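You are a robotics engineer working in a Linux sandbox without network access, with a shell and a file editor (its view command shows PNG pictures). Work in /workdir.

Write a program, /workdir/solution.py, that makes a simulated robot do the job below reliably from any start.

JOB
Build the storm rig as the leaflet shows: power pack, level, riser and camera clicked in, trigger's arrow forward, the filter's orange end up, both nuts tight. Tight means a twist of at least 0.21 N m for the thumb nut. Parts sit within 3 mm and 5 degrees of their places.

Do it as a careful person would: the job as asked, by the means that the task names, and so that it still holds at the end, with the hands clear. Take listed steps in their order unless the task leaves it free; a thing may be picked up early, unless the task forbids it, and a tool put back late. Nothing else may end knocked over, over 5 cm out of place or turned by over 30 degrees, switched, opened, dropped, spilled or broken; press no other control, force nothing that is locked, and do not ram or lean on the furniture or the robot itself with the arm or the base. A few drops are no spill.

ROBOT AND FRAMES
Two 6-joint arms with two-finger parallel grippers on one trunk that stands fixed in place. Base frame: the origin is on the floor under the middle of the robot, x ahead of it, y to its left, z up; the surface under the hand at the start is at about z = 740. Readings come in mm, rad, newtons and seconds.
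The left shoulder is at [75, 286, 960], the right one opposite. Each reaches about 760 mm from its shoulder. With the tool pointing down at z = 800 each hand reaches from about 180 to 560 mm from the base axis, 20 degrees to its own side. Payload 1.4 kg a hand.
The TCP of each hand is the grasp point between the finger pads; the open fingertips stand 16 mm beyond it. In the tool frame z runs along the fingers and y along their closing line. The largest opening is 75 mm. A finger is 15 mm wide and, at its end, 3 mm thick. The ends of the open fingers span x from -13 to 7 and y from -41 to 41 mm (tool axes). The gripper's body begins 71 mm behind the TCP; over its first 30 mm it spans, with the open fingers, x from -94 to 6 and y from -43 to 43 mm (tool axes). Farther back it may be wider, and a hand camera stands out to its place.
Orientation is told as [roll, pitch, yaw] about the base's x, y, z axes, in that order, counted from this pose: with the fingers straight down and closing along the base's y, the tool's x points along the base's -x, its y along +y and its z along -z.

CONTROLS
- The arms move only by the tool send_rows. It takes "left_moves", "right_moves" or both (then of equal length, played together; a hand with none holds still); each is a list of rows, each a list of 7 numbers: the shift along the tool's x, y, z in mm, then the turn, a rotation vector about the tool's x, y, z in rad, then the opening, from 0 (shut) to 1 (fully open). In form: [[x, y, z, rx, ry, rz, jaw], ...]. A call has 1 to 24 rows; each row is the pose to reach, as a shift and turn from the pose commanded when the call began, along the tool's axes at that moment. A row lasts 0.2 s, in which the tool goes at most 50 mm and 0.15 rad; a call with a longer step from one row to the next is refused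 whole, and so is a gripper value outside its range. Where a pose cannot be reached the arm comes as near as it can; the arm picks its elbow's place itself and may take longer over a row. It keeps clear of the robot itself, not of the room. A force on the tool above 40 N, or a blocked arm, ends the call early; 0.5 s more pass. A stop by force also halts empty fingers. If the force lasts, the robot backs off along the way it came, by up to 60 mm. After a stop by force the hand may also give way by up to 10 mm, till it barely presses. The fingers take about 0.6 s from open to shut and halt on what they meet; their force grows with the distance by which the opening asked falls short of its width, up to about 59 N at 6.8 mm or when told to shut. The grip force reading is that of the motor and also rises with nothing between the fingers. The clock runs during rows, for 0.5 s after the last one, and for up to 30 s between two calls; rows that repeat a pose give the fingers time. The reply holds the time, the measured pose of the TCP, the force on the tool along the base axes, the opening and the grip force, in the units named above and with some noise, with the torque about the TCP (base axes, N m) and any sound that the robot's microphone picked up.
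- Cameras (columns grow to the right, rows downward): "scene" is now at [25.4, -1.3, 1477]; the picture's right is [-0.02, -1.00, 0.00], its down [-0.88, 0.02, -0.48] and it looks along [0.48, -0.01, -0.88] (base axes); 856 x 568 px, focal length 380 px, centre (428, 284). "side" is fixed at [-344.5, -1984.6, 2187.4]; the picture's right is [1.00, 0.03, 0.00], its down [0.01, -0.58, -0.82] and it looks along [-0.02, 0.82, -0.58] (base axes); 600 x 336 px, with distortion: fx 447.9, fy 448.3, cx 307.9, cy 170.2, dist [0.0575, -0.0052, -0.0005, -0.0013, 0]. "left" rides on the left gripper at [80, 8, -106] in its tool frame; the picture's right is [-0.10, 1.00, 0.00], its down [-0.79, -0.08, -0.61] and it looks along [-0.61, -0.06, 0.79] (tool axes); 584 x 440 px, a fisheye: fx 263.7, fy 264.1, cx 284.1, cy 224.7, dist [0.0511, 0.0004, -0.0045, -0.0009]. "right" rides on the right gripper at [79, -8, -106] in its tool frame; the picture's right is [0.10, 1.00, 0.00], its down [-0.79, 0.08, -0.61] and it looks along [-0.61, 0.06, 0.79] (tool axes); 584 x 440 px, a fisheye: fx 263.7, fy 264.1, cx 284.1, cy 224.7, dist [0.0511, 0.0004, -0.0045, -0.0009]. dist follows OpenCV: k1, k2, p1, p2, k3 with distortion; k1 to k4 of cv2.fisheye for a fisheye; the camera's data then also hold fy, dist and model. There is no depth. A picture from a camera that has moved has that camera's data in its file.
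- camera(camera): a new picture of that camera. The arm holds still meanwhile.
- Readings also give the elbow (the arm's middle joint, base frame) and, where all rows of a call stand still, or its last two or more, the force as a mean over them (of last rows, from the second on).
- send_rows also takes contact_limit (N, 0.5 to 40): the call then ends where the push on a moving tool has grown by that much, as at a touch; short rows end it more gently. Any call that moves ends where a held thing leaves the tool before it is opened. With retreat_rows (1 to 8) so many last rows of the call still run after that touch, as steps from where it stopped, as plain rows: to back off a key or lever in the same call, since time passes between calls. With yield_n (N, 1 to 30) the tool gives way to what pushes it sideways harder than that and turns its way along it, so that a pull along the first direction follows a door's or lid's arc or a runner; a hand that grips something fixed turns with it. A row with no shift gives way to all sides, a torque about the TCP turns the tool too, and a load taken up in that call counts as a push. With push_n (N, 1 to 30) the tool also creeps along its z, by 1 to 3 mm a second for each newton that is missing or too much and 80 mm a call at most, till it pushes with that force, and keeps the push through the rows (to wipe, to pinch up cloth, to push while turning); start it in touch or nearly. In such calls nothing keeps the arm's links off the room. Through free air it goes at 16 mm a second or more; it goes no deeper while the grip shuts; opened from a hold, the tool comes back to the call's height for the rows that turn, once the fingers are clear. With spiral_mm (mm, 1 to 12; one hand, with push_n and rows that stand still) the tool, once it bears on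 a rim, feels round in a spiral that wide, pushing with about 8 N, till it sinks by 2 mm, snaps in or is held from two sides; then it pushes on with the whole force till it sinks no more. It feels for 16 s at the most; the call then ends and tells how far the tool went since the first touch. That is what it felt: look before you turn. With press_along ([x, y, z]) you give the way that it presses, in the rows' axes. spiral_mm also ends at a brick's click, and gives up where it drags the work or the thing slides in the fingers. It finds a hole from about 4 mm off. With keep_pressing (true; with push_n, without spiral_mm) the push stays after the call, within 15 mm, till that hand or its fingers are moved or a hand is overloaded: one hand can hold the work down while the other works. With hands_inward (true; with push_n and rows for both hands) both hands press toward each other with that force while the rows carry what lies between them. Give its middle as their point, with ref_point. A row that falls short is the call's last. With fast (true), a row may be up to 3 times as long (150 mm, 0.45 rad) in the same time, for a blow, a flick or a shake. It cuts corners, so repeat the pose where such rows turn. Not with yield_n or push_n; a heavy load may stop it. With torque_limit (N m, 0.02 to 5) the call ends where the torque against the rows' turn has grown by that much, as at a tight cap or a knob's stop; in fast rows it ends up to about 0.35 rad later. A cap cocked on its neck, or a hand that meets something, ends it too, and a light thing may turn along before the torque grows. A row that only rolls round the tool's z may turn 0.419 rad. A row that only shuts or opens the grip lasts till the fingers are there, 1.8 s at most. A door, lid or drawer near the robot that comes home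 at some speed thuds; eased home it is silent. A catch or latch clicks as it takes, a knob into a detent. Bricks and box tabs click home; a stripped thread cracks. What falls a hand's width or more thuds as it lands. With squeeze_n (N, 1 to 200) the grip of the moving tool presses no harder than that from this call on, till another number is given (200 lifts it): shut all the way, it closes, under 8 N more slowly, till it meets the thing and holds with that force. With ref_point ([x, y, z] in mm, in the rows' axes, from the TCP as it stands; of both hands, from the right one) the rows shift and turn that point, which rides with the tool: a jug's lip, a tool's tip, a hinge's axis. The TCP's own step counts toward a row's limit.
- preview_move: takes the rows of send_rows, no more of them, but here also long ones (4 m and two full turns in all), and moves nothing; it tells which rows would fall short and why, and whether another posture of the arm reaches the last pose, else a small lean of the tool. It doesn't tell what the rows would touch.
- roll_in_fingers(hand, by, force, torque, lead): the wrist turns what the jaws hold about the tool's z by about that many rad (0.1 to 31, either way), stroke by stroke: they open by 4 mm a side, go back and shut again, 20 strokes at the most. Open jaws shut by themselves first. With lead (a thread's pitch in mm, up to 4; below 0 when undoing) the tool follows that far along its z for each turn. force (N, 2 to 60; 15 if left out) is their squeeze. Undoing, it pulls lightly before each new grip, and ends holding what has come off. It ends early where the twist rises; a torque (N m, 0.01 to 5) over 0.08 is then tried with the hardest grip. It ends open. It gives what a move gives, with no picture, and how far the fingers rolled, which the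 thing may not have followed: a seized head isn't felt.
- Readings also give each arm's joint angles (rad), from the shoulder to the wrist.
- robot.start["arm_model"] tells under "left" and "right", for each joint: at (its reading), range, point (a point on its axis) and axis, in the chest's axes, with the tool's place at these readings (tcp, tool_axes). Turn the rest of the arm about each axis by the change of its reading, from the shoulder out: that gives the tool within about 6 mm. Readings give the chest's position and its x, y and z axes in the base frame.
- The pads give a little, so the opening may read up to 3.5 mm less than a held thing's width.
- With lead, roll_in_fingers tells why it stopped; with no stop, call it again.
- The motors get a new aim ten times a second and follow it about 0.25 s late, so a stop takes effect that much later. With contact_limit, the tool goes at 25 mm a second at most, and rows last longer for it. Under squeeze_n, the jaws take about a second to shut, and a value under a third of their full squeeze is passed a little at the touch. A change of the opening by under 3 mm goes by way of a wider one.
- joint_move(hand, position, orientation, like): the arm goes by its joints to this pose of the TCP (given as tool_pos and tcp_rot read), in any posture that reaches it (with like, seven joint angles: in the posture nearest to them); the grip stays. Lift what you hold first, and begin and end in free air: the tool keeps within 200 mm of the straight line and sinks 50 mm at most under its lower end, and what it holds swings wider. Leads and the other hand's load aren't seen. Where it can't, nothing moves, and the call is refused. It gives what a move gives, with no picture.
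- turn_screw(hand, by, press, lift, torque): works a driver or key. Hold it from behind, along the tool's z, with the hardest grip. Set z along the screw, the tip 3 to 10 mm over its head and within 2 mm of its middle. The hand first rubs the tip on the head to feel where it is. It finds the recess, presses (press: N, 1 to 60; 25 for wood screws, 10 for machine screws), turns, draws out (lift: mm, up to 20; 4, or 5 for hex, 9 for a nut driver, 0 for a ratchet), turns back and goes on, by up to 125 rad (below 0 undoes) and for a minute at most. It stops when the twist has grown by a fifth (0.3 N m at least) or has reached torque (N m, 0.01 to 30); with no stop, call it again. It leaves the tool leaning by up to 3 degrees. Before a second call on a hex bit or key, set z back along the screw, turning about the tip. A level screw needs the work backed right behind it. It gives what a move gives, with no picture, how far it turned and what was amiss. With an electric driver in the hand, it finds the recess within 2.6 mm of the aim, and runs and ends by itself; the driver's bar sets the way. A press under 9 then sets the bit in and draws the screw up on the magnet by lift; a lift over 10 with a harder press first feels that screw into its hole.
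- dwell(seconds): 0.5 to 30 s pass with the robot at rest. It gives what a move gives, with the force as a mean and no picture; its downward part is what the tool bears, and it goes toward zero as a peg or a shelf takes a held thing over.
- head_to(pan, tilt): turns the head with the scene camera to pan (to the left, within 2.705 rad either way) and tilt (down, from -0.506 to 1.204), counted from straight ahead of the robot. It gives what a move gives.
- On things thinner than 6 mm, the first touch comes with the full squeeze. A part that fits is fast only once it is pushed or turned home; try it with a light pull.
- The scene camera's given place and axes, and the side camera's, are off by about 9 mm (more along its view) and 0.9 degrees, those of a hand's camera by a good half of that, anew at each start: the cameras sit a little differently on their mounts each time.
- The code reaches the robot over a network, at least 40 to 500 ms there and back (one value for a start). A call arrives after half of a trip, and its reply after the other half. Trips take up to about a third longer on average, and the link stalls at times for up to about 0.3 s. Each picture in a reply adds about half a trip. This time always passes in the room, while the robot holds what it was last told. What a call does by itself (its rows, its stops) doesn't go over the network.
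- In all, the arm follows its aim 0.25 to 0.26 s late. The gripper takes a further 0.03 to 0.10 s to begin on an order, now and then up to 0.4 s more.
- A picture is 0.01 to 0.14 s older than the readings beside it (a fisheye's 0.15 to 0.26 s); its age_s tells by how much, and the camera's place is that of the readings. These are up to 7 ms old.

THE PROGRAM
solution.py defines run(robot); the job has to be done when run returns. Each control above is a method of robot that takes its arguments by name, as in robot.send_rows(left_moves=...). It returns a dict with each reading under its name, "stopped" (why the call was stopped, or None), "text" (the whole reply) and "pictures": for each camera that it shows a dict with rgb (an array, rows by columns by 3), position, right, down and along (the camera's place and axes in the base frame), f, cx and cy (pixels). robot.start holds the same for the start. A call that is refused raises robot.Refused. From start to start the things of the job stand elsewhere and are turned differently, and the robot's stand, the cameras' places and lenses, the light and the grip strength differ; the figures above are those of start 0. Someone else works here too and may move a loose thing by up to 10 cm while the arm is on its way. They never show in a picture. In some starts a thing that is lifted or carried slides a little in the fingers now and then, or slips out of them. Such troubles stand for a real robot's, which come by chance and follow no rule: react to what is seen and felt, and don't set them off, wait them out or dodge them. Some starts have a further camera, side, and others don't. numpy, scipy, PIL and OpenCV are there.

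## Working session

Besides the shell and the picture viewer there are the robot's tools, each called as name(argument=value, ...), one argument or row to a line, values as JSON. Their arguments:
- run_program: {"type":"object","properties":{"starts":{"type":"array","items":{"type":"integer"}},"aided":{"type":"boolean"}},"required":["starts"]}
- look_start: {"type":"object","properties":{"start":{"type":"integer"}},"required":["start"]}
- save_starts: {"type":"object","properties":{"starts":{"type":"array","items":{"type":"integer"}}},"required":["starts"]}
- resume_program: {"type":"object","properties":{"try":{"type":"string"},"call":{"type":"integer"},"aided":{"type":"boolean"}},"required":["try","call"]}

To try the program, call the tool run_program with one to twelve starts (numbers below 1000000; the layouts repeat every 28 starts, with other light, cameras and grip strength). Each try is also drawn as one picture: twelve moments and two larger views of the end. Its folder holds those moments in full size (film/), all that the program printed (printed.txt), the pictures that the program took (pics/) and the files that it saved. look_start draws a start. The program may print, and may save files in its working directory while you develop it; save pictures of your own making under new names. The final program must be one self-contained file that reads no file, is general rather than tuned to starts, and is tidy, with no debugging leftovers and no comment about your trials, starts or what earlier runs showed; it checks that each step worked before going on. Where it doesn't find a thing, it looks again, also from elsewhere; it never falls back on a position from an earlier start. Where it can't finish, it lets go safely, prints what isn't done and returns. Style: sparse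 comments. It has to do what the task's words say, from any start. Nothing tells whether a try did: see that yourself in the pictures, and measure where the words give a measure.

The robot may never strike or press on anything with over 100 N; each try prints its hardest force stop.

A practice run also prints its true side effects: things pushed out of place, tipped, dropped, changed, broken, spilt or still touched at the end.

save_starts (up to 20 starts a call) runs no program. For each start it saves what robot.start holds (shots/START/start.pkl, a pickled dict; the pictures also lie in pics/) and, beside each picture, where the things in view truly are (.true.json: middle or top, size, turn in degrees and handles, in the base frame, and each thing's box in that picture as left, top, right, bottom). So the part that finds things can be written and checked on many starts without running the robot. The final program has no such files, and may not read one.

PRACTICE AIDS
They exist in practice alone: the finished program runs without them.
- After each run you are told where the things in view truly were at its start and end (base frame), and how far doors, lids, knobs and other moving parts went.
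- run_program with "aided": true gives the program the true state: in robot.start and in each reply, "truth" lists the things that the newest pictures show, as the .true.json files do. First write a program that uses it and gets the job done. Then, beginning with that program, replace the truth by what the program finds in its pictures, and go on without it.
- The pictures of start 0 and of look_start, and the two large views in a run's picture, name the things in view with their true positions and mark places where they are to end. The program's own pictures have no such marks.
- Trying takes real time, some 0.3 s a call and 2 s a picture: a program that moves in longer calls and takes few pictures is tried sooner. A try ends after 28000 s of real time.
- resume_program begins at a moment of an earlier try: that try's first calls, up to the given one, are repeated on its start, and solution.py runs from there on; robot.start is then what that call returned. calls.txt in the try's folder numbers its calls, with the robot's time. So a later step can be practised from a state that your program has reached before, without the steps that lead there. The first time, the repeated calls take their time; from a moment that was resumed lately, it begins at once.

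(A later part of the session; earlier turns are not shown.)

```bash
cd /workdir && cat src/h_eyes.py
```

```text
# ---------------------------------------------------------------- seeing

Fit = namedtuple('Fit', 'M prior spread info merit')
# What gives a thing away: a colour, the heights at which it shows, and the width of that patch.
CUES = {PLATE: (YELLOW, [9], 200), ROOF: (SLATE, [3], 190), LEAFLET: (PAPER, [90, 130, 170], 250),
        RISER: (BLUE, [35], 50), NUT: (RED, [10], 28), LEVEL: (LIME, [18], 18), TRIGGER: (ORANGE, [20], 36),
        FILTER_STAND: (AMBER, [85, 95], 40), CAMERA: (BLACK, [35], 100), POST_STAND: (STEEL, [40, 70, 100, 130], 14),
        PACK: (BLACK, [22], 50), WEIGHT: (GREY, [10], 48), HOLDER: (GREY, [10, 25, 45, 65], 50)}
KIT = [*CUES, WEIGHT, NUT]
IN_STANDS = {FILTER_STAND: [(DARK_FILTER, pose((0, -20.5, 5)) @ spin(0, 0.03)), (TALL_FILTER, pose((0, 20.5, 5)) @ spin(0, 0.03))],
             POST_STAND: [(POST, pose((-35, 0, 5))), (POST, pose((35, 0, 5)))]}
MERITS = (0.62, 0.48)
UPRIGHT = np.array([0.15, 0.002, 0.002])
ADRIFT = np.array([4, 4, 4, 0.1, 0.1, 0.1])
BETWEEN_VIEWS = np.diag(np.square([1.2, 1.2, 1.2, 0.01, 0.01, 0.01]))


def on_table(shift, turn):
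    return np.r_[shift, shift, UPRIGHT, turn]


def levelled(T, z=TABLE):
    return standing(T[0, 3], T[1, 3], yaw_of(T), z)


class Eyes:
    """Keeps track of the arms and of the things on the table."""

    def __init__(self, robot):
        self.robot, self.belief, self.rng = robot, Belief(), np.random.default_rng(0)
        self.arms = [Arm(self.belief, name) for name in ('left', 'right')]
        self.neck = Frame(self.belief, np.eye(4), np.zeros(6))
        self.head = Frame(self.belief, np.eye(4), [6, 6, 9, 0.012, 0.012, 0.012], self.neck)
        self.sounds, self.whites, self.table = [], {}, np.array([[200.0, -600], [750, 350]])
        self.take(robot.start)
        for arm in self.arms:
            arm.mount = inv(arm.told(arm.q)) @ told_pose(robot.start['pictures'][arm.name])
            arm.camera = Frame(self.belief, arm.mount, [4, 4, 7, 0.007, 0.007, 0.007], arm)
        self.things = [Thing(self.belief, kind) for kind in sorted(KIT, key=KIT.index)]
        self.plate = self.things[0]
        for stand in self.things[:]:
            for kind, local in IN_STANDS.get(stand.kind, ()):
                self.things.append(Thing(self.belief, kind))
                self.things[-1].reset(stand, local, [1.2, 0.8, 0.4, 0.02, 0.006, 0.015])
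                self.things[-1].known, self.things[-1].rack = True, (stand, local)

    def take(self, reply):
        for arm in self.arms:
            turn = Rotation.from_euler('xyz', reply[arm.name + '_tcp_rot']).as_matrix()
            arm.read(pose(reply[arm.name + '_tool_pos'], turn) @ TOOL_DOWN)
            arm.opening = reply[arm.name + '_grip_width']
        return self.listen(reply)

    def listen(self, reply):
        self.sounds += re.findall(r'\w+', str(reply.get('heard', '')))
        return reply

    def clicked(self):
        return [sound for sound in self.sounds if sound in ('snap', 'pop')][-1:] == ['snap']

    def present(self):
        return [t for t in self.things if all(u.known for u in self.things if t.rides_on(u))]

    def riders(self, thing):
        return [t for t in self.things if t.rides_on(thing) and t.known or t is thing]

    # -- pictures

    def picture(self, arm=None):
        name = arm.name if arm else 'scene'
        return self.view(self.listen(self.robot.camera(camera=name))['pictures'][name], arm)

    def view(self, picture, arm=None):
        if not arm:
            self.neck.local = told_pose(picture)
        view = View(picture, arm.camera if arm else self.head)
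        for other in self.arms:
            links = UPPER_BALLS, FOREARM_BALLS, WRIST_BALLS, hand_balls(other.opening)
            for T, balls in zip(other.kin.frames(other.q), links[:0 if other is arm else 2 if other.held else 4]):
                view.block(apply(T, balls[:, :3]), balls[:, 3] + 3)
        spots = grid(*(np.linspace(40, n - 40, 34) for n in view.size))
        ground = self.ground(view, spots)
        bare = view.shows(spots) & (ground > self.table[0]).all(1) & (ground < self.table[1]).all(1)
        bare &= first_hits(self.scene(view), view.rays(spots))[1] < 0
        self.whites[arm] = view.balance(spots[bare], self.whites.get(arm, 150.0))
        return view

    @staticmethod
    def ground(view, uv):
        eye, rays = view.camera.T[:3, 3], view.rays(uv) @ view.camera.T[:3, :3].T
        return eye[:2] + rays[:, :2] * (TABLE - eye[2]) / np.minimum(rays[:, 2:], -0.01)

    def scene(self, view, apart=()):
        to_camera = inv(view.camera.T)
        scene = [(t.shape, to_camera @ t.T) for t in self.present() if t not in apart] + [(SHELF, to_camera)]
        for arm in self.arms:
            if arm.held or arm.camera is view.camera:
                hand = fingers(FINGER_ROOTS, arm.opening) + ([] if arm in apart else fingers(FINGER_TIPS, arm.opening))
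                scene += [(shape, to_camera @ arm.T @ L) for shape, L in hand + [(GRIPPER_BODY, np.eye(4))]]
        return scene

    def match(self, view, thing):
        riders = self.riders(thing)
        return Match(view, [(t.shape, inv(thing.T) @ t.T) for t in riders], self.scene(view, riders))

    # -- following what is known

    def fit(self, match, M, spread, turns=None):
        """The best fit near M. `turns` are tried about the subject's z on top of its doubt."""
        size, J = match.size(M), match.pixel_rates(M)[1]
        loose = np.sqrt(np.diag(J @ spread @ J.T).max() + size ** 2 * np.diag(spread)[3:].max())
        starts = [(M, M)]
        if turns is not None or loose > 2:
            pace = np.clip(3.5 / size, 0.06, 0.2)
            count = int(min(2.5 * np.sqrt(spread[5, 5]), 0.5) / pace)
            found = sorted(match.search(M, spread, np.arange(-count, count + 1) * pace if turns is None else turns),
                           key=lambda item: -item[0])
            starts = []
            for score, N in found:
                if score > 0.7 * found[0][0] and all(gap(N, other)[1] > 0.5 for other, _ in starts):
                    starts.append((N, M if turns is None else pose(M[:3, 3], N[:3, :3])))
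        fits = []
        for N, prior in starts[:4]:
            reach = np.clip(min(2.5 * loose, size / 6), 3, 9)
            N, share, info = match.refine(N, prior, spread, np.geomspace(reach, 2, 3 + (reach > 5)))
            fits.append(Fit(N, prior, spread, info, share * np.sqrt(match.colours(N)[1])))
        return max(fits, key=lambda fit: fit.merit, default=Fit(M, M, spread, np.zeros((6, 6)), 0.0))

    def accept(self, view, frame, fit):
        after = np.linalg.inv(np.linalg.inv(fit.spread) + fit.info)
        self.belief.correct(self.belief.relation(frame, view.camera), fit.spread, untwist(inv(fit.prior) @ fit.M), after)

    def expected(self, view, frame):
        M = inv(view.camera.T) @ frame.T
        blur = norm(M[:3, 3]) / view.f[0]
        noise = np.r_[np.full(3, 0.1 + 0.25 * blur), np.full(3, 0.002 + 0.002 * blur)]
        return M, self.belief.spread(frame, view.camera) + np.diag(noise ** 2)

    def see_fingers(self, view, arm):
        match = Match(view, fingers(FINGER_TIPS, arm.opening), self.scene(view, [arm]))
        M, spread = self.expected(view, arm)
        fit = self.fit(match, M, spread)
        if fit.merit > 0.5:
            self.accept(view, arm, fit)

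    def track(self, view, thing, learn=True, least=0.45):
        """True if the thing shows where it is expected, False if it should but doesn't, None if it is out of sight."""
        match, (M, spread) = self.match(view, thing), self.expected(view, thing)
        in_sight = match.colours(M)[0]
        if in_sight < 0.15:
            return None
        fit = self.fit(match, M, spread)
        shift = untwist(inv(M) @ fit.M)
        surprise = shift @ np.linalg.solve(spread, shift)
        if fit.merit > least and surprise < (40 if fit.merit < 0.7 else 80):
            if learn:
                self.accept(view, thing, fit)
            return True
        return False if in_sight > 0.6 else None

    def middle(self, thing):
        return apply(thing.T, thing.shape.middle)

    def loose(self):
        return [t for t in self.things if t.known and t.parent is None]

    def look(self, arm, *subjects):
        """Follows what a hand's camera shows, the subjects each by itself. Gives the view and what was seen."""
        view, seen = self.picture(arm), {}
        away = {t: norm(self.middle(t) - view.camera.T[:3, 3]) for t in self.loose() if t.kind is not LEAFLET}
        if not arm.held:
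            self.see_fingers(view, arm)
        near = sorted((t for t in away if away[t] < 330 + 2 * t.shape.reach), key=lambda t: away[t] / t.shape.reach)
        racked = [t for t in self.things if t.parent in near and t.parent.kind in IN_STANDS]
        for thing in dict.fromkeys([*near, *racked, *subjects]):
            seen[thing] = self.track(view, thing)
        for thing in near:
            in_sight = self.match(view, thing).colours(inv(view.camera.T) @ thing.T)[0]
            missed = seen[thing] is False and any(seen.values())
            if not thing.fallen and (missed or not thing.examined and in_sight > 0.7 and away[thing] < 340):
                seen[thing] = self.examine(view, thing, seen[thing])
            if seen[thing]:
                thing.misses = 0
        return view, seen

    def examine(self, view, thing, seen):
        """Makes sure which way round a thing stands, and looks for it near by if it has been moved."""
        if thing.examined and not thing.kind.grips:
            return None
        match, spot = self.match(view, thing), self.middle(thing)[:2]
        merit = self.fit(match, *self.expected(view, thing)).merit if seen else 0.0
        if not (seen and thing.kind.round):
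            seen = self.find(view, thing, max(merit + 0.04, 0.55), [spot], 4) or seen
        if not seen:
            spots = [other for other in self.likely_spots(view, thing, 8) if norm(other - spot) < 160]
            seen = any(self.find(view, thing, least, spots) for least in MERITS)
        if not seen and norm(self.middle(thing) - view.camera.T[:3, 3]) < 340:
            thing.misses += 1
            if not thing.examined or thing.misses > 1 and thing is not self.plate:
                thing.not_at.append(spot)
                thing.lose()
        thing.examined |= seen
        return seen

    # -- finding things

    def unexplained(self, view, apart=()):
        """A mask of the pixels that show the table's top or something on it that is not accounted for."""
        uv = grid(*(np.arange(1.5, n, 4) for n in view.size))
        rays = view.rays(uv)
        free = (first_hits(self.scene(view, apart), rays, -0.5)[1] < 0) & view.shows(uv)
        return cv2.resize(np.float32(free.reshape(len(np.unique(uv[:, 0])), -1).T), tuple(view.size)) > 0.9

    def likely_spots(self, view, thing, count):
        """Places on the table where the thing's telling colour shows and nothing known accounts for it."""
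        colour, heights, width = CUES[thing.kind]
        xs, ys = (np.arange(a, b, 5.0) for a, b in zip(*self.table + ((-15,), (15,))))
        uv = view.pixel(grid(heights, xs, ys)[:, [1, 2, 0]] + TABLE * EZ)
        tones = view.sample(uv, view.tones)
        sign = np.max([likeness(tones, tone(np.multiply(colour[:3], shade))) for shade in (1, colour[3])], 0)
        sign *= np.clip(norm(tones - tone(np.ones(3))) / 0.15 - 0.5, 0, 1)
        free = view.sample(uv, np.float32(self.unexplained(view, self.riders(thing))))
        if np.ptp(colour[:3]) < 0.05:
            ground = self.ground(view, uv)
            free *= ((ground > self.table[0] + 10) & (ground < self.table[1] - 10)).all(1)
        sign, free = (cv2.GaussianBlur(v.reshape(len(heights), len(xs), -1).mean(0), (0, 0), width / 16)
                      for v in (sign * free, free))
        sign /= 0.2 + 0.8 * free
        if view.camera is not self.head:
            sign *= np.hypot(xs[:, None] - view.camera.T[0, 3], ys - view.camera.T[1, 3]) < 420
        spots = []
        while len(spots) < count and sign.max() > 0.08:
            i, j = np.unravel_index(sign.argmax(), sign.shape)
            spots.append((xs[i], ys[j]))
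            cv2.circle(sign, (int(j), int(i)), int(5 + width / 10), 0, -1)
        return spots

    def scan(self, view, match, T, doubt, alike):
        """The best fit about the pose T, turned any way unless it looks alike from all sides."""
        M, seen = inv(view.camera.T) @ T, adjoint(inv(T)) @ view.camera.jacobian()
        count = 1 if alike else int(2 * PI / np.clip(6 / match.size(M), 0.13, 0.26)) + 1
        spread = seen @ self.belief.P @ seen.T + np.diag(np.square(doubt))
        return self.weighed(match, self.fit(match, M, spread, np.arange(count) * 2 * PI / count))

    @staticmethod
    def weighed(match, fit):
        in_sight = match.colours(fit.M)[0]
        return fit._replace(merit=fit.merit * (0.7 + 0.3 * in_sight) * (in_sight > 0.35))

    def ruled_out(self, thing, T, merit):
        return merit < 0.7 and any(norm(apply(T, thing.shape.middle)[:2] - wrong) < 20 for wrong in thing.not_at)

    def find(self, view, thing, merit, spots=None, shift=None):
        """Looks for a thing that stands upright on the table."""
        match, shift, best = self.match(view, thing), shift or 4 + thing.shape.reach / 7, None
        for spot in self.likely_spots(view, thing, 5) if spots is None else spots:
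            fit = self.scan(view, match, standing(*spot, 0) @ pose(-match.middle * (1, 1, 0)),
                            [shift, shift, 0.6, 0.006, 0.006, 0.15], thing.kind.round)
            if fit.merit > merit and not self.ruled_out(thing, view.camera.T @ fit.M, fit.merit):
                best, merit = fit, fit.merit
            if merit > 0.8:
                break
        if best is None:
            return False
        thing.reset(None, levelled(view.camera.T @ best.M), on_table(40, 0.3))
        thing.known, thing.misses = True, 0
        M, spread = self.expected(view, thing)
        N, _, info = self.match(view, thing).refine(best.M, M, spread, (2,))
        self.accept(view, thing, Fit(N, M, spread, info, merit))
        return True

    def outline_table(self, view):
        """Finds the rectangle that takes in the most of the table's colour and the least of any other."""
        xs, ys = np.arange(120, 1050, 8.0), np.arange(-1000, 800, 8.0)
        uv = view.pixel(grid(xs, ys, [TABLE]))
        off = np.abs(view.sample(uv, cv2.blur(view.tones, (3, 3))) - tone(np.ones(3)))
        gain = ((off < (0.6, 0.2, 0.2)).all(1) - 0.5) * view.sample(uv, np.float32(self.unexplained(view)))
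        gain, spans = gain.reshape(len(xs), -1), [slice(None), slice(None)]
        for axis in (1, 0, 1, 0):
            total = np.cumsum(gain[spans[0]].sum(0) + 0.1 if axis else gain[:, spans[1]].sum(1) + 0.1)
            last = (total - np.minimum.accumulate(total)).argmax()
            spans[axis] = slice(total[:last + 1].argmin(), last + 1)
        if len(xs[spans[0]]) > 30 and len(ys[spans[1]]) > 60:
            self.table = np.array([xs[spans[0]][[0, -1]], ys[spans[1]][[0, -1]]]).T

    def find_missing(self, view, merits=MERITS):
        for merit in merits:
            for thing in self.things:
                if not (thing.known or thing.fallen) and self.find(view, thing, merit):
                    thing.examined = False
                    if thing.kind is LEAFLET and view.camera is self.head:
                        self.outline_table(view)

    def survey(self):
        """Checks every thing with the head camera and looks for those that are missing."""
        view = self.picture()
        if not self.plate.known:
            self.outline_table(view)
        for thing in self.loose():
            if thing.fallen or thing.examined and not thing.kind.grips:
                continue
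            if self.track(view, thing, learn=False) is False and self.find(view, thing, MERITS[0]):
                thing.examined = False
        self.find_missing(view)
        return view

    # -- finding what has fallen

    def odd_spots(self, view, thing, count):
        """Points on the table or on things, where the picture shows the thing's colours instead of theirs."""
        xs, ys = (np.arange(1.0, n, 3) for n in view.size)
        uv, eye = grid(xs, ys), view.camera.T[:3, 3]
        depth, owner, colours, _ = first_hits(self.scene(view, [thing]), view.rays(uv), up=view.camera.T[2, :3])
        rays = view.rays(uv) @ view.camera.T[:3, :3].T
        depth = np.minimum(depth, (TABLE - eye[2]) / np.minimum(rays[:, 2], -0.01))
        X, tones = eye + depth[:, None] * rays, view.sample(uv, view.tones).reshape(len(xs), -1, 3)
        due = tone(np.where(owner[:, None] < 0, 1.0, colours)).reshape(tones.shape)
        odd = np.min([norm(tones - np.roll(due, shift, (0, 1))) for shift in grid([-1, 0, 1], [-1, 0, 1])], 0)
        own = np.max([likeness(tones, tone(shade * colour[:3])) for colour in np.unique(thing.shape.colours, axis=0)
                      for shade in (1, colour[3])], 0)
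        sign = (own * np.clip(odd / 0.4 - 0.5, 0, 1)).ravel() * view.shows(uv) * (depth > 90)
        sign *= ((X[:, :2] > self.table[0]) & (X[:, :2] < self.table[1])).all(1)
        away = norm(X[:, :2] - self.middle(thing)[:2])
        blur = np.median(thing.shape.hi - thing.shape.lo) * view.f[0] / np.median(depth[np.argsort(away)[:50]]) / 9 + 0.5
        sign = cv2.GaussianBlur(sign.reshape(len(xs), -1), (0, 0), blur).ravel() / (1 + away / 200)
        spots = []
        while len(spots) < count and sign.max() > 0.06:
            i = sign.argmax()
            spots.append(X[i] + rays[i] / min(rays[i, 2], -0.4) * np.min(thing.shape.hi - thing.shape.lo) / 2 * (1, 1, 0))
            sign[norm(uv - uv[i]) < 8 * blur] = 0
        return spots

    def lying_poses(self, view, thing, spots):
        """The ways in which a fallen thing may lie at these spots or at its haunts: (merit, pose, rest), best first."""
        others, shift, found = self.scene(view, [thing]), 3 + thing.shape.reach / 6, []
        for spot, rest in itertools.product(spots, thing.kind.rests):
            fit = self.scan(view, Match(view, [(thing.shape, rest)], others), pose(spot),
                            [shift, shift, 3, 0.04, 0.04, 0.15], thing.kind.round and abs(rest[2, 2]) > 0.99)
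            found.append((fit.merit, view.camera.T @ fit.M @ rest, rest))
        for T in thing.haunts:
            match = self.match(view, thing)
            fit = self.weighed(match, self.fit(match, inv(view.camera.T) @ T, np.diag(ADRIFT ** 2)))
            found.append((fit.merit, view.camera.T @ fit.M, None))
        return sorted((item for item in found if not self.ruled_out(thing, item[1], item[0])), key=lambda item: -item[0])

    def agree(self, sights, T, root):
        """Fits one pose to several pictures, each given as a match and the inverse of its camera's pose."""
        spread = root @ root.T
        for match, C in sights:
            fit = self.fit(match, C @ T, spread + BETWEEN_VIEWS)
            if fit.merit > 0.35:
                T, spread = inv(C) @ fit.M, np.linalg.inv(np.linalg.inv(fit.spread) + fit.info)
        fits = [self.fit(match, C @ T, BETWEEN_VIEWS) for match, C in sights]
        weights = [match.colours(fit.M)[0] + 0.05 for (match, _), fit in zip(sights, fits)]
        return np.average([fit.merit for fit in fits], weights=weights) * min(1, 0.6 + 0.3 * sum(weights)), T

    def decide(self, thing, sights, guesses):
        """Takes the guess at a fallen thing's pose that suits all the pictures best. False if none does."""
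        options = []
        for _, T, rest in guesses:
            merit, T = self.agree(sights, T, np.diag(ADRIFT))
            options.append((merit - 0.05, T, np.diag(ADRIFT / 2), False))
            if rest is not None:
                z = min((TABLE, self.plate.T[2, 3] + 9), key=lambda z: abs((T @ inv(rest))[2, 3] - z))
                root = adjoint(inv(rest)) * on_table(3, 0.08)
                merit, T = self.agree(sights, levelled(T @ inv(rest), z) @ rest, root)
                options.append((merit, levelled(T @ inv(rest), z) @ rest, root, z == TABLE and rest[2, 2] > 0.99))
        merit, T, root, upright = max(options, key=lambda option: option[0], default=(0, None, None, None))
        self.note('decide', thing.kind.name, [(round(o[0], 2), round(np.degrees(lean_of(o[1])))) for o in options])
        if merit > 0.42:
            thing.reset(None, T, root)
            thing.known, thing.examined, thing.fallen = True, True, not upright
        return thing.known
```

```bash
cd /workdir && cat src/i_hands.py src/j_skills.py
```

```text
# ---------------------------------------------------------------- moving

PARKED = np.array([-1.5, -0.1, 1.8, 1.3, 1.57, 0])
ROW_MM, ROW_RAD, ROWS = 44.0, 0.13, 24


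def paced(start, poses, limits):
    """Picks rows from closely spaced poses, so that the hand starts and stops gently and keeps to the limits."""
    shift, turn = gap(np.vstack([start[None], poses[:-1]]), poses)
    steps = np.maximum(shift, turn * ROW_MM / ROW_RAD)
    gone = np.cumsum(steps)
    limits = np.minimum(limits, np.sqrt(36 + 18 * np.minimum(gone, gone[-1] - gone)))
    rows, spent = [], 0.0
    for i, cost in enumerate(steps / limits):
        if spent + cost > 1 and i:
            rows.append(poses[i - 1])
            spent = 0.0
        spent += cost
    return np.array(rows + [poses[-1]])


class Hands(Eyes):
    def other(self, arm):
        return self.arms[arm is self.arms[0]]

    def layout(self, base=None):
        """The things that no hand holds, with their doubt against `base` or the plate."""
        free = [t for t in self.present() if not any(t.rides_on(arm) for arm in self.arms)]
        return {t: (t.T, min(t.doubt(base or self.plate), 20)) for t in free}

    def obstacles(self, arm, base=None):
        other = self.other(arm)
        return {**self.layout(base), **body(other, other.q, other.opening), **({other.held: (other.held.T, 3)} if other.held else {})}

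    def command(self, name, **arguments):
        try:
            return self.take(getattr(self.robot, name)(**arguments))
        except self.robot.Refused as refusal:
            raise Setback(f'a move was refused: {refusal}')

    def play(self, arm, rows, **options):
        """Sends rows: poses in the tool's axes."""
        arm.aim = arm.aim @ rows[-1]
        rows = [[*row.tolist(), float(arm.jaw / FULL_OPENING)] for row in untwist(np.asarray(rows))]
        reply = self.command('send_rows', **{arm.name + '_moves': rows}, **options)
        if arm.held and not arm.holds():
            part, arm.held, arm.jaw = arm.held, None, FULL_OPENING
            part.lose(fallen=True)
            part.not_at.clear()
            arm.bear(0)
            raise Setback(f'the {part.kind.name} slipped out of the fingers')
        return reply

    def follow(self, arm, q, limits=ROW_MM, **options):
        """Runs along closely spaced joint readings. Gives the reply of a call that was stopped, else None."""
        poses = paced(arm.told(arm.q), arm.told(q), limits)
        poses = np.vstack([poses, poses[[-1, -1]]])
        for part in np.array_split(poses, -(-len(poses) // ROWS)):
            reply = self.play(arm, inv(arm.told(arm.q)) @ part, **options)
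            if reply['stopped']:
                return reply
            shift, turn = gap(arm.told(arm.q), part[-1])
            if shift > 25 or turn > 0.15:
                raise Setback(f'the {arm.name} arm fell short of its way')
        return None

    def straight(self, arm, T, speed=ROW_MM, **options):
        shift, turn = gap(arm.T, T)
        q = arm.kin.joints(line(arm.T, T, int(max(shift, 300 * turn)) + 1))
        if joint_room(q[-1]) < -0.01:
            raise Setback(f'the {arm.name} arm cannot reach there')
        return self.follow(arm, q, speed, **options)

    def reach(self, arm, T, within=0.6, speed=ROW_MM, **options):
        """Goes straight to T and takes up what the soft joints leave."""
        for _ in range(3):
            shift, turn = gap(arm.T, T)
            if max(shift, 120 * turn) < within:
                break
            if self.straight(arm, T, speed, **options) and gap(arm.T, T)[0] > 3:
                raise Setback(f'the {arm.name} hand met something on its way')

    def travel(self, arm, q):
        """Goes to joint readings: an empty hand high over anything that may have been moved, a load low."""
        things = self.layout()
        load = apply(inv(arm.T) @ arm.held.T, arm.held.shape.skin) if arm.held else ()
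        for floor in [TABLE + 6] if arm.held else [TABLE + 95, TABLE]:
            found = route(arm, q, max(arm.opening, arm.jaw), self.obstacles(arm), load, floor,
                          lambda X: fall_risk(X, things, self.table), self.rng)
            if found:
                if self.follow(arm, found[0], np.clip(1.1 * found[1], 10, ROW_MM)):
                    raise Setback(f'the {arm.name} arm was stopped on its way')
                return
        raise NoWay(f'there is no free way for the {arm.name} arm')

    def park(self, arm):
        if np.abs(arm.q - PARKED).max() > 0.1:
            self.travel(arm, PARKED)

    def go(self, arm, T):
        if not self.other(arm).held:
            self.park(self.other(arm))
        self.travel(arm, arm.kin.joints(T))

    def set_jaw(self, arm, opening, **options):
        arm.jaw = opening
        return self.play(arm, [np.eye(4)], **options)

    def swing_clear(self):
        """Lifts both hands over anything that may stand on the table and swings them aside."""
        for arm in self.arms:
            high = np.clip(arm.q - (0, 0.22, 0, 0, 0, 0), *(LIMITS + (0.05, -0.05)).T)
            q = np.vstack([joint_line(arm, arm.q, high, 4.0)[1:], joint_line(arm, high, PARKED, 4.0)[1:]])
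            if self.follow(arm, q):
                raise Setback(f'the {arm.name} arm met something on its way')

    def viewpoints(self, arm, point, near, far, count=160):
        """Joint readings at which the hand's camera has a free view of a point."""
        heading = np.arctan2(point[1] + 300 * arm.side, point[0] - 60)
        yaw, tilt, across, up, distance = self.rng.uniform([-1.1, -0.15, -0.4, 0.15, near],
                                                           [1.1, 0.75, 0.4, 0.5, far], (count, 5)).T
        cameras = spin(2, heading + yaw) @ spin(1, -tilt) @ TOOL_DOWN @ arm.camera.local
        rays = (cameras[:, :3, :3] @ unit(np.c_[across, -up, np.ones(count)])[..., None])[..., 0]
        cameras[:, :3, 3] = point - distance[:, None] * rays
        q = arm.kin.joints(cameras @ inv(arm.camera.local))
        sight = point + np.linspace(0.12, 0.8, 30)[:, None] * (cameras[:, None, :3, 3] - point)
        layout = {thing: (T, 0) for thing, (T, _) in self.layout().items()}
        hidden = (distances(layout, sight, 0) < 5).any(1)
        things, table, own = clearance(arm, q, FULL_OPENING, self.layout())
        free = (joint_room(q) > 0.15) & (things > 22) & (table > 45) & (own > 10)
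        return q[free & ~hidden] if (free & ~hidden).any() else q[free]


# ---------------------------------------------------------------- handling parts

Seat = namedtuple('Seat', 'base at entry drop')
GRIP_SPREAD = np.array([1.0, 0.3, 1.0, 0.01, 0.015, 0.01])
CREEP_SPREAD = np.array([0.3, 0.05, 0.3, 0.002, 0.005, 0.002])
SLIDE_SPREAD = np.array([3, 0.3, 3, 0.01, 0.08, 0.02])
SEAT_SPREAD = np.array([0.4, 0.4, 0.4, 0.006, 0.006, 0.012])
PITCH, THREAD, TIGHT = 1.25, 7.0, 0.29


def short_of(seat, part):
    return (inv(seat.base.T @ seat.at) @ part.T)[:3, 3] @ unit(seat.entry)


def mouth_of(seat):
    """How far short of its seat a part has surely entered."""
    return 0.9 * norm(seat.entry) - 3


def lies_in(seat, part):
    T = inv(seat.base.T @ seat.at) @ part.T
    return (short_of(seat, part) < mouth_of(seat) and norm(np.cross(T[:3, 3], unit(seat.entry))) < 4
            and gap(part.kind.twins, T)[1].min() < 0.2)


class Skills(Hands):
    def see_held(self, view, arm, slid):
        """Follows the part in the hand; with `slid` it is also looked for farther down in the fingers."""
        part = arm.held
        self.belief.loosen(arm.grasp.slot, CREEP_SPREAD)
        if slid:
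            match, (M, spread) = self.match(view, part), self.expected(view, part)
            downs = unit(np.array([EZ, -EZ @ arm.T[:3, :3] * (1, 0, 1)]))
            shifts = np.vstack([np.zeros(3), *(length * downs for length in (4, 8, 12, 16))])
            merits = [self.fit(match, inv(view.camera.T) @ arm.T @ pose(shift) @ inv(arm.T) @ part.T,
                               BETWEEN_VIEWS / 2).merit for shift in shifts]
            if max(merits) > max(merits[0], self.fit(match, M, spread).merit - 0.1) + 0.18:
                arm.grasp.local = pose(shifts[np.argmax(merits)]) @ arm.grasp.local
                self.belief.loosen(arm.grasp.slot, SLIDE_SPREAD)
                self.note('slid', shifts[np.argmax(merits)], np.round(merits, 2).tolist())
        if self.track(view, part, least=0.3) is False and slid:
            self.belief.loosen(arm.grasp.slot, SLIDE_SPREAD)
            self.track(view, part)

    def watch(self, arm, base=None, held=True, slid=False):
        """Looks at the part in the hand and at what it is to meet."""
        before = base and base.T
        view, _ = self.look(arm, *filter(None, [base]))
        if held:
            self.see_held(view, arm, slid)
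        if base and (base not in self.present() or norm(base.T[:3, 3] - before[:3, 3]) > 15):
            raise Setback(f'the {base.kind.name} does not stand as expected')

    def tool_for(self, arm, T):
        """The tool's pose that brings the held part to T."""
        return T @ inv(arm.held.T) @ arm.T

    def best_twin(self, costs, arm, grip, kind, T, layout):
        for margin in (1, 0):
            found = costs(arm, grip, kind, T, layout, margin)
            if np.isfinite(found.min()):
                return kind.twins[found.argmin()]
        raise Setback(f'there is no room for the hand at the {kind.name}')

    def actual_grip(self, arm):
        return replace(arm.grip, T=inv(arm.held.T) @ arm.T)

    def held_twin(self, costs, arm, T, base=None):
        return self.best_twin(costs, arm, self.actual_grip(arm), arm.held.kind, T, self.layout(base))

    def close_in(self, arm, thing, hold):
        """Brings the open fingers round a thing. `hold` is the tool's pose in the thing's frame."""
        def check():
            seen = self.look(arm, thing)[1][thing]
            if thing.kind.round:
                thing.local = thing.local @ spin(2, yaw_of(inv(thing.T) @ before))
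            if seen is False and not self.other(arm).held or max(gap(before, thing.T) / np.array([18, 0.25])) > 1:
                raise Setback(f'the {thing.kind.name} does not stand as expected')
            q = arm.kin.joints(backed(thing.T @ hold, np.array([0, 15, 30])))
            if clearance(arm, q, arm.jaw, without(self.obstacles(arm, thing), thing))[0].min() < -5:
                raise Setback(f'something stands in the way to the {thing.kind.name}')
        before = thing.T
        self.go(arm, backed(thing.T @ hold, BACK_OFF))
        check()
        self.reach(arm, backed(thing.T @ hold, BACK_OFF - 5), 8)
        self.reach(arm, backed(thing.T @ hold, 26), 3, 10)
        check()
        if gap(arm.T, backed(thing.T @ hold, 26))[0] > 4:
            self.reach(arm, backed(thing.T @ hold, 26), 3, 10)
        if self.straight(arm, thing.T @ hold, 6, contact_limit=14):
            self.straight(arm, backed(arm.T, 5), 6)
        self.reach(arm, thing.T @ hold, 1.3, 6, contact_limit=14)

    def back_off(self, arm, distance=BACK_OFF):
        path = line(arm.T, backed(arm.T, distance), int(distance))
        path = path[np.cumprod(joint_room(arm.kin.joints(path)) > 0) > 0]
        if len(path):
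            self.straight(arm, path[-1], 14)

    def let_go(self, arm, play=4.0, distance=BACK_OFF):
        arm.held = None
        self.set_jaw(arm, open_for(arm.grip, play))
        arm.bear(0)
        self.back_off(arm, distance)

    def take_hold(self, part, way, hold=None):
        arm, grip, kind = way.arm, way.grip, part.kind
        if hold is None:
            hold = self.best_twin(pick_costs, arm, grip, kind, part.T, without(self.layout(part), part)) @ grip.T
        arm.jaw, arm.grip = open_for(grip), grip
        self.close_in(arm, part, hold)
        offset = untwist(inv(arm.T) @ part.T @ hold) * (1, 0, 1, 0, 1, 0)
        self.set_jaw(arm, 0)
        if not arm.holds():
            self.let_go(arm, 9)
            raise Setback(f'the fingers did not get hold of the {kind.name}')
        arm.held, arm.aim, arm.failures = part, arm.told(arm.q), 0
        sure = grip.fine and isinstance(part.parent, (Thing, type(None))) and not part.fallen
        arm.grasp.reset(arm, twist(offset), GRIP_SPREAD * (1 if sure else (2, 2, 2, 5, 3, 5)))
        part.reset(arm.grasp, inv(hold), np.zeros(6))
        arm.bear(kind.mass)

    def pick(self, part, way):
        kind, seated = part.kind, part.rides_on(self.plate)
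        self.take_hold(part, way)
        part.haunts = [part.T]
        lift = part.T[:3, :3] @ seat_offsets(kind)[2] if seated else lift_offsets(kind)[-1]
        self.reach(way.arm, pose(lift) @ way.arm.T, 4, 8)

    def put_down(self, arm, spot):
        part = arm.held
        spot = spot @ self.held_twin(pick_costs, arm, spot)
        self.go(arm, self.tool_for(arm, raised(spot, 22)))
        self.watch(arm, slid=True)
        if flat_distances(self.layout(part), apply(spot, part.shape.skin)).min() < -2:
            raise Setback(f'the spot for the {part.kind.name} is not free')
        self.reach(arm, self.tool_for(arm, raised(spot, 5)), 2, 8)
        if self.straight(arm, self.tool_for(arm, raised(spot, -5)), 3, contact_limit=5) and (part.T - spot)[2, 3] > 3:
            self.press(arm, -EZ, 4)
        part.fallen = lean_of(spot) > 0.05
        if part.fallen:
            part.reset(None, spot, ADRIFT)
        else:
            part.reset(None, levelled(part.T), on_table(3, 0.04))
        part.setbacks.clear()
        self.let_go(arm, 8)
        if self.look(arm, part)[1][part] is False:
            part.lose(fallen=True)
            raise Setback(f'the {part.kind.name} did not stay as it was set down')

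    def pass_on(self, plan):
        """One hand takes a part over from the other."""
        giver = plan.give.arm
        self.go(giver, self.tool_for(giver, plan.T))
        self.watch(giver, slid=True)
        self.take_hold(giver.held, plan.take, plan.hold)
        self.let_go(giver, 9)

    def slide_plate(self, way, goal):
        """The plate is too heavy to carry: the hand takes half of its weight and slides it."""
        arm, plate = way.arm, self.plate
        self.take_hold(plate, way)
        path = slide(plate.T, goal, int(max(gap(plate.T, goal) / np.array([40, 0.3]))) + 2)
        try:
            self.straight(arm, raised(arm.T, 8), 6)
            for T in path[1:]:
                self.straight(arm, self.tool_for(arm, levelled(T, plate.T[2, 3])), 10)
            self.reach(arm, self.tool_for(arm, levelled(goal, plate.T[2, 3])), 4, 8)
            strain = inv(arm.aim) @ arm.told(arm.q)
            self.note('strain', untwist(strain) * np.r_[1, 1, 1, 57, 57, 57])
            self.play(arm, line(np.eye(4), strain, 12))
        finally:
            plate.reset(None, levelled(plate.T), on_table(5, 0.05))
            plate.known, plate.fallen = True, False
            self.let_go(arm, 8)
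        self.look(arm, plate)

    def drag(self, part, way, shift):
        """Draws a flat part over the table with shut fingertips."""
        arm, before = way.arm, part.T
        arm.jaw = 0
        self.go(arm, raised(part.T @ way.grip.T, 25))
        for height in (12, 5):
            if not self.look(arm, part)[1][part] or norm(part.T[:3, 3] - before[:3, 3]) > 18:
                raise Setback(f'the {part.kind.name} does not stand as expected')
            self.reach(arm, pose(part.T[:3, 3] + height * EZ, before[:3, :3]) @ way.grip.T, 1.0, 6)
        self.straight(arm, raised(arm.T, -12), 3, contact_limit=4)
        self.press(arm, -EZ, 8)
        start = arm.T
        for share in np.linspace(0, 1, int(norm(shift) / 25) + 2)[1:]:
            self.straight(arm, pose(share * shift + (arm.T - start)[2, 3] * EZ) @ start, 6, push_n=8,
                          press_along=(-EZ @ arm.T[:3, :3]).tolist())
        part.reset(None, pose((arm.T - start)[:3, 3] * (1, 1, 0)) @ part.T, on_table(10, 0.1))
        self.reach(arm, raised(arm.T, 25), 5, 10)
        self.look(arm, part)

    # -- fitting

    def press(self, arm, direction, force, rows=6, **options):
        along = direction @ arm.T[:3, :3]
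        return self.play(arm, [np.eye(4)] * rows, push_n=force, press_along=along.tolist(), **options)

    def press_home(self, arm, part):
        """Presses on a part's top with shut fingertips; it then lies flat in its seat."""
        def over(height):
            return backed(pose(apply(part.T, part.kind.top) + height * EZ, turn), FINGER[0, 0])
        turn = arm.T[:3, :3]
        self.set_jaw(arm, 0)
        self.reach(arm, over(20), 3, 12)
        self.look(arm, part)
        self.reach(arm, over(8), 1.5, 8)
        self.straight(arm, over(-4), 3, contact_limit=5)
        for force in (12, 18, 24) if part.kind.clicks else (8,):
            if not self.clicked():
                self.press(arm, -EZ, force, 8)
        self.reach(arm, over(30), 6, 10)

    def engage(self, arm, seat, twin, aside):
        """One try at working the held part into its seat, aimed `aside` of the middle."""
        kind, (base, at, entry, drop) = arm.held.kind, seat
        depth, out, plain = norm(entry), unit(entry), kind not in FILTERS

        def tool(distance, up=0.0):
            return self.tool_for(arm, base.T @ at @ pose(distance * out + up * EZ + aside) @ twin)
        # A filter is seen edge-on, and only against a bright ground. That a long part has slid hardly shows.
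        self.go(arm, pose((0 if plain else -30) * base.T[:3, 1]) @ tool(depth + HOVER, 10))
        self.sounds.clear()
        self.watch(arm, base, slid=True)
        if not plain:
            self.reach(arm, tool(depth + HOVER, 10), 3, 10)
        spare = 3.5 * (kind in RACKED)
        for height, within, speed in ((6, 1.5, 8), (3, 0.9, 4)):
            self.reach(arm, tool(depth + height + spare), within, speed)
            self.watch(arm, base, plain)
        self.note('aimed', (inv(base.T @ at) @ arm.held.T)[:3, 3])
        self.reach(arm, tool(depth + 2.5 + spare), 0.9, 4)
        self.straight(arm, tool(drop - 2), 3, contact_limit=6)
        touch = short_of(seat, arm.held)
        self.note('lowered', (inv(base.T @ at) @ arm.held.T)[:3, 3])
        if touch > max(mouth_of(seat), drop + 3):
            self.press(arm, -base.T[:3, :3] @ out, 10, spiral_mm=3)
            self.note('spiral', (inv(base.T @ at) @ arm.held.T)[:3, 3])
        if not (drop or self.clicked() or short_of(seat, arm.held) > mouth_of(seat)):
            self.press(arm, -base.T[:3, :3] @ out, 12, 8)
        self.watch(arm, base, plain)
        self.note('seen', (inv(base.T @ at) @ arm.held.T)[:3, 3])
        if short_of(seat, arm.held) > depth + 1 and out[2]:
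            arm.grasp.local = pose((touch - depth) * -EZ @ arm.T[:3, :3]) @ arm.grasp.local

    def insert(self, arm, seat):
        """Brings the held part into a seat, which lies at `at` in the frame of `base`, and leaves it there."""
        part, (base, at, entry, drop) = arm.held, seat
        twin, out = self.held_twin(seat_costs, arm, base.T @ at, base), unit(entry)
        part.haunts[1:] = [base.T @ at @ pose(share * entry) @ twin for share in (0, 0.5, 1)]
        for attempt in range(4):
            self.engage(arm, seat, twin, np.cross(out, self.rng.normal(size=3)) * 0.5 * (attempt > 1))
            short = short_of(seat, part)
            if self.clicked() or short < max(drop + 4, mouth_of(seat) * (attempt > 0)):
                self.set_seated(part, seat)
                self.let_go(arm, distance=NUT_BACK_OFF if part.kind is NUT else BACK_OFF)
                return self.finish(arm, part, seat, short > drop + 3)
            self.reach(arm, pose((norm(entry) + HOVER - short) * base.T[:3, :3] @ out) @ arm.T, 4, 8)
        raise Setback(f'the {part.kind.name} did not go home')

    def set_seated(self, part, seat):
        out, short = unit(seat.entry), short_of(seat, part) * (part.kind is NUT)
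        twin = min(part.kind.twins, key=lambda twin: gap(seat.base.T @ seat.at @ twin, part.T)[1])
        part.reset(seat.base, seat.at @ pose(short * out) @ twin, SEAT_SPREAD + 1.5 * np.r_[out, 0, 0, 0])
        part.fallen = False

    def finish(self, arm, part, seat, doubtful):
        """Checks a part that has been left in its seat, and presses it home if need be."""
        kind, seen = part.kind, self.look(arm, part)[1][part]
        self.note('left', (inv(seat.base.T @ seat.at) @ part.T)[:3, 3], self.sounds, seen)
        if kind.top and (not self.clicked() if kind.clicks else doubtful or seen is False or short_of(seat, part) > 2):
            self.press_home(arm, part)
            seen = self.look(arm, part)[1][part]
            self.note('pressed home', (inv(seat.base.T @ seat.at) @ part.T)[:3, 3], self.sounds, seen)
        if kind.clicks and self.clicked():
            return
        if seen is False:
            part.lose(fallen=True)
        if kind.clicks or seen is False or kind is not NUT and short_of(seat, part) > 3:
            raise Setback(f'the {kind.name} is not home')

    # -- screwing

    def twist_on(self, arm, rows):
        return float(np.dot(self.play(arm, rows)[arm.name + '_ft_torque'], -arm.T[:3, 2]))

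    def stroke_range(self, arm, nut, grip):
        """The longest run of turns about a nut, clockwise, that the hand has room for."""
        yaws = np.arange(0, -4 * PI, -0.035)
        tools = pose(nut.T[:3, 3]) @ spin(2, yaws) @ grip.T
        free = set(roomy(arm, tools, open_for(grip, 5), without(self.layout(nut), nut))[0])
        runs = [list(run) for fits, run in itertools.groupby(range(len(yaws)), free.__contains__) if fits]
        return yaws[max(runs, key=len, default=[])]

    def snug(self, arm, tools, friction):
        """Turns on in small steps while the twist grows. True once the nut is tight."""
        twists = []
        for before, T in itertools.pairwise(arm.told(arm.kin.joints(tools))):
            twists.append(self.twist_on(arm, [inv(before) @ T] * 2) - friction)
            if len(twists) > 2 and np.mean(twists[-3:]) > TIGHT:
                self.note('snug', np.round(twists, 2).tolist())
                return True
            if len(twists) > 11 and np.mean(twists[-3:]) < 0.06:
                break
        self.note('not snug', np.round(twists, 2).tolist())
        return False

    def screw(self, nut, seat):
        """Runs a nut down its stud stroke by stroke, and tightens it."""
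        def tools(turns):
            return pose(nut.T[:3, 3]) @ spin(2, turns) @ grip.T

        def place():
            return np.abs(wrap(yaws - yaw_of(arm.T @ inv(grip.T)))).argmin()
        grip, frictions = usable_grips(NUT)[0], []
        arm, yaws = max(((arm, self.stroke_range(arm, nut, grip)) for arm in self.arms), key=lambda way: len(way[1]))
        if len(yaws) < 25:
            raise Setback('there is no room to turn the nut')
        arm.grip, arm.jaw = grip, open_for(grip, 5)
        above = raised(tools(yaws), NUT_BACK_OFF - 8)
        self.go(arm, above[np.minimum(joint_room(arm.kin.joints(above)), 0.15).argmax()])
        self.look(arm, nut)
        self.reach(arm, tools(yaws[place()]), 2, 6, contact_limit=10)
        for _ in range(int(3 * THREAD / PITCH * 2 * PI / np.ptp(yaws))):
            self.follow(arm, arm.kin.joints(tools(yaws[place()::-1])))
            if self.look(arm, nut)[1][nut] is False:
                nut.lose()
                raise Setback('the nut is not on its stud')
            self.reach(arm, tools(yaws[0]), 1.2, 6)
            self.set_jaw(arm, 0)
            if not arm.holds():
                self.let_go(arm, 5, NUT_BACK_OFF)
                raise Setback('the fingers did not get hold of the nut')
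            helix = raised(tools(yaws), (yaws - yaws[0]) * PITCH / (2 * PI) - 0.5)
            tight = False
            if self.follow(arm, arm.kin.joints(helix), torque_limit=0.12):
                tight = self.snug(arm, helix[place():], np.median(frictions or 0.08))
            else:
                frictions.append(self.twist_on(arm, [np.eye(4)]))
            nut.local = raised(nut.local, (yaws[place()] - yaws[0]) * PITCH / (2 * PI))
            self.belief.loosen(nut.slot, [0.3, 0.3, 0.4, 0, 0, 0])
            self.note('stroke', np.ptp(yaws), (inv(seat.at) @ nut.local)[:3, 3], np.round(frictions[-1:], 2).tolist())
            self.set_jaw(arm, open_for(grip, 5))
            if tight:
                self.back_off(arm, NUT_BACK_OFF)
                self.look(arm, nut)
                if (inv(seat.at) @ nut.local)[2, 3] > 3:
                    raise Setback('the nut binds before it bears on the roof')
                return
        raise Setback('the nut does not get tight')
```

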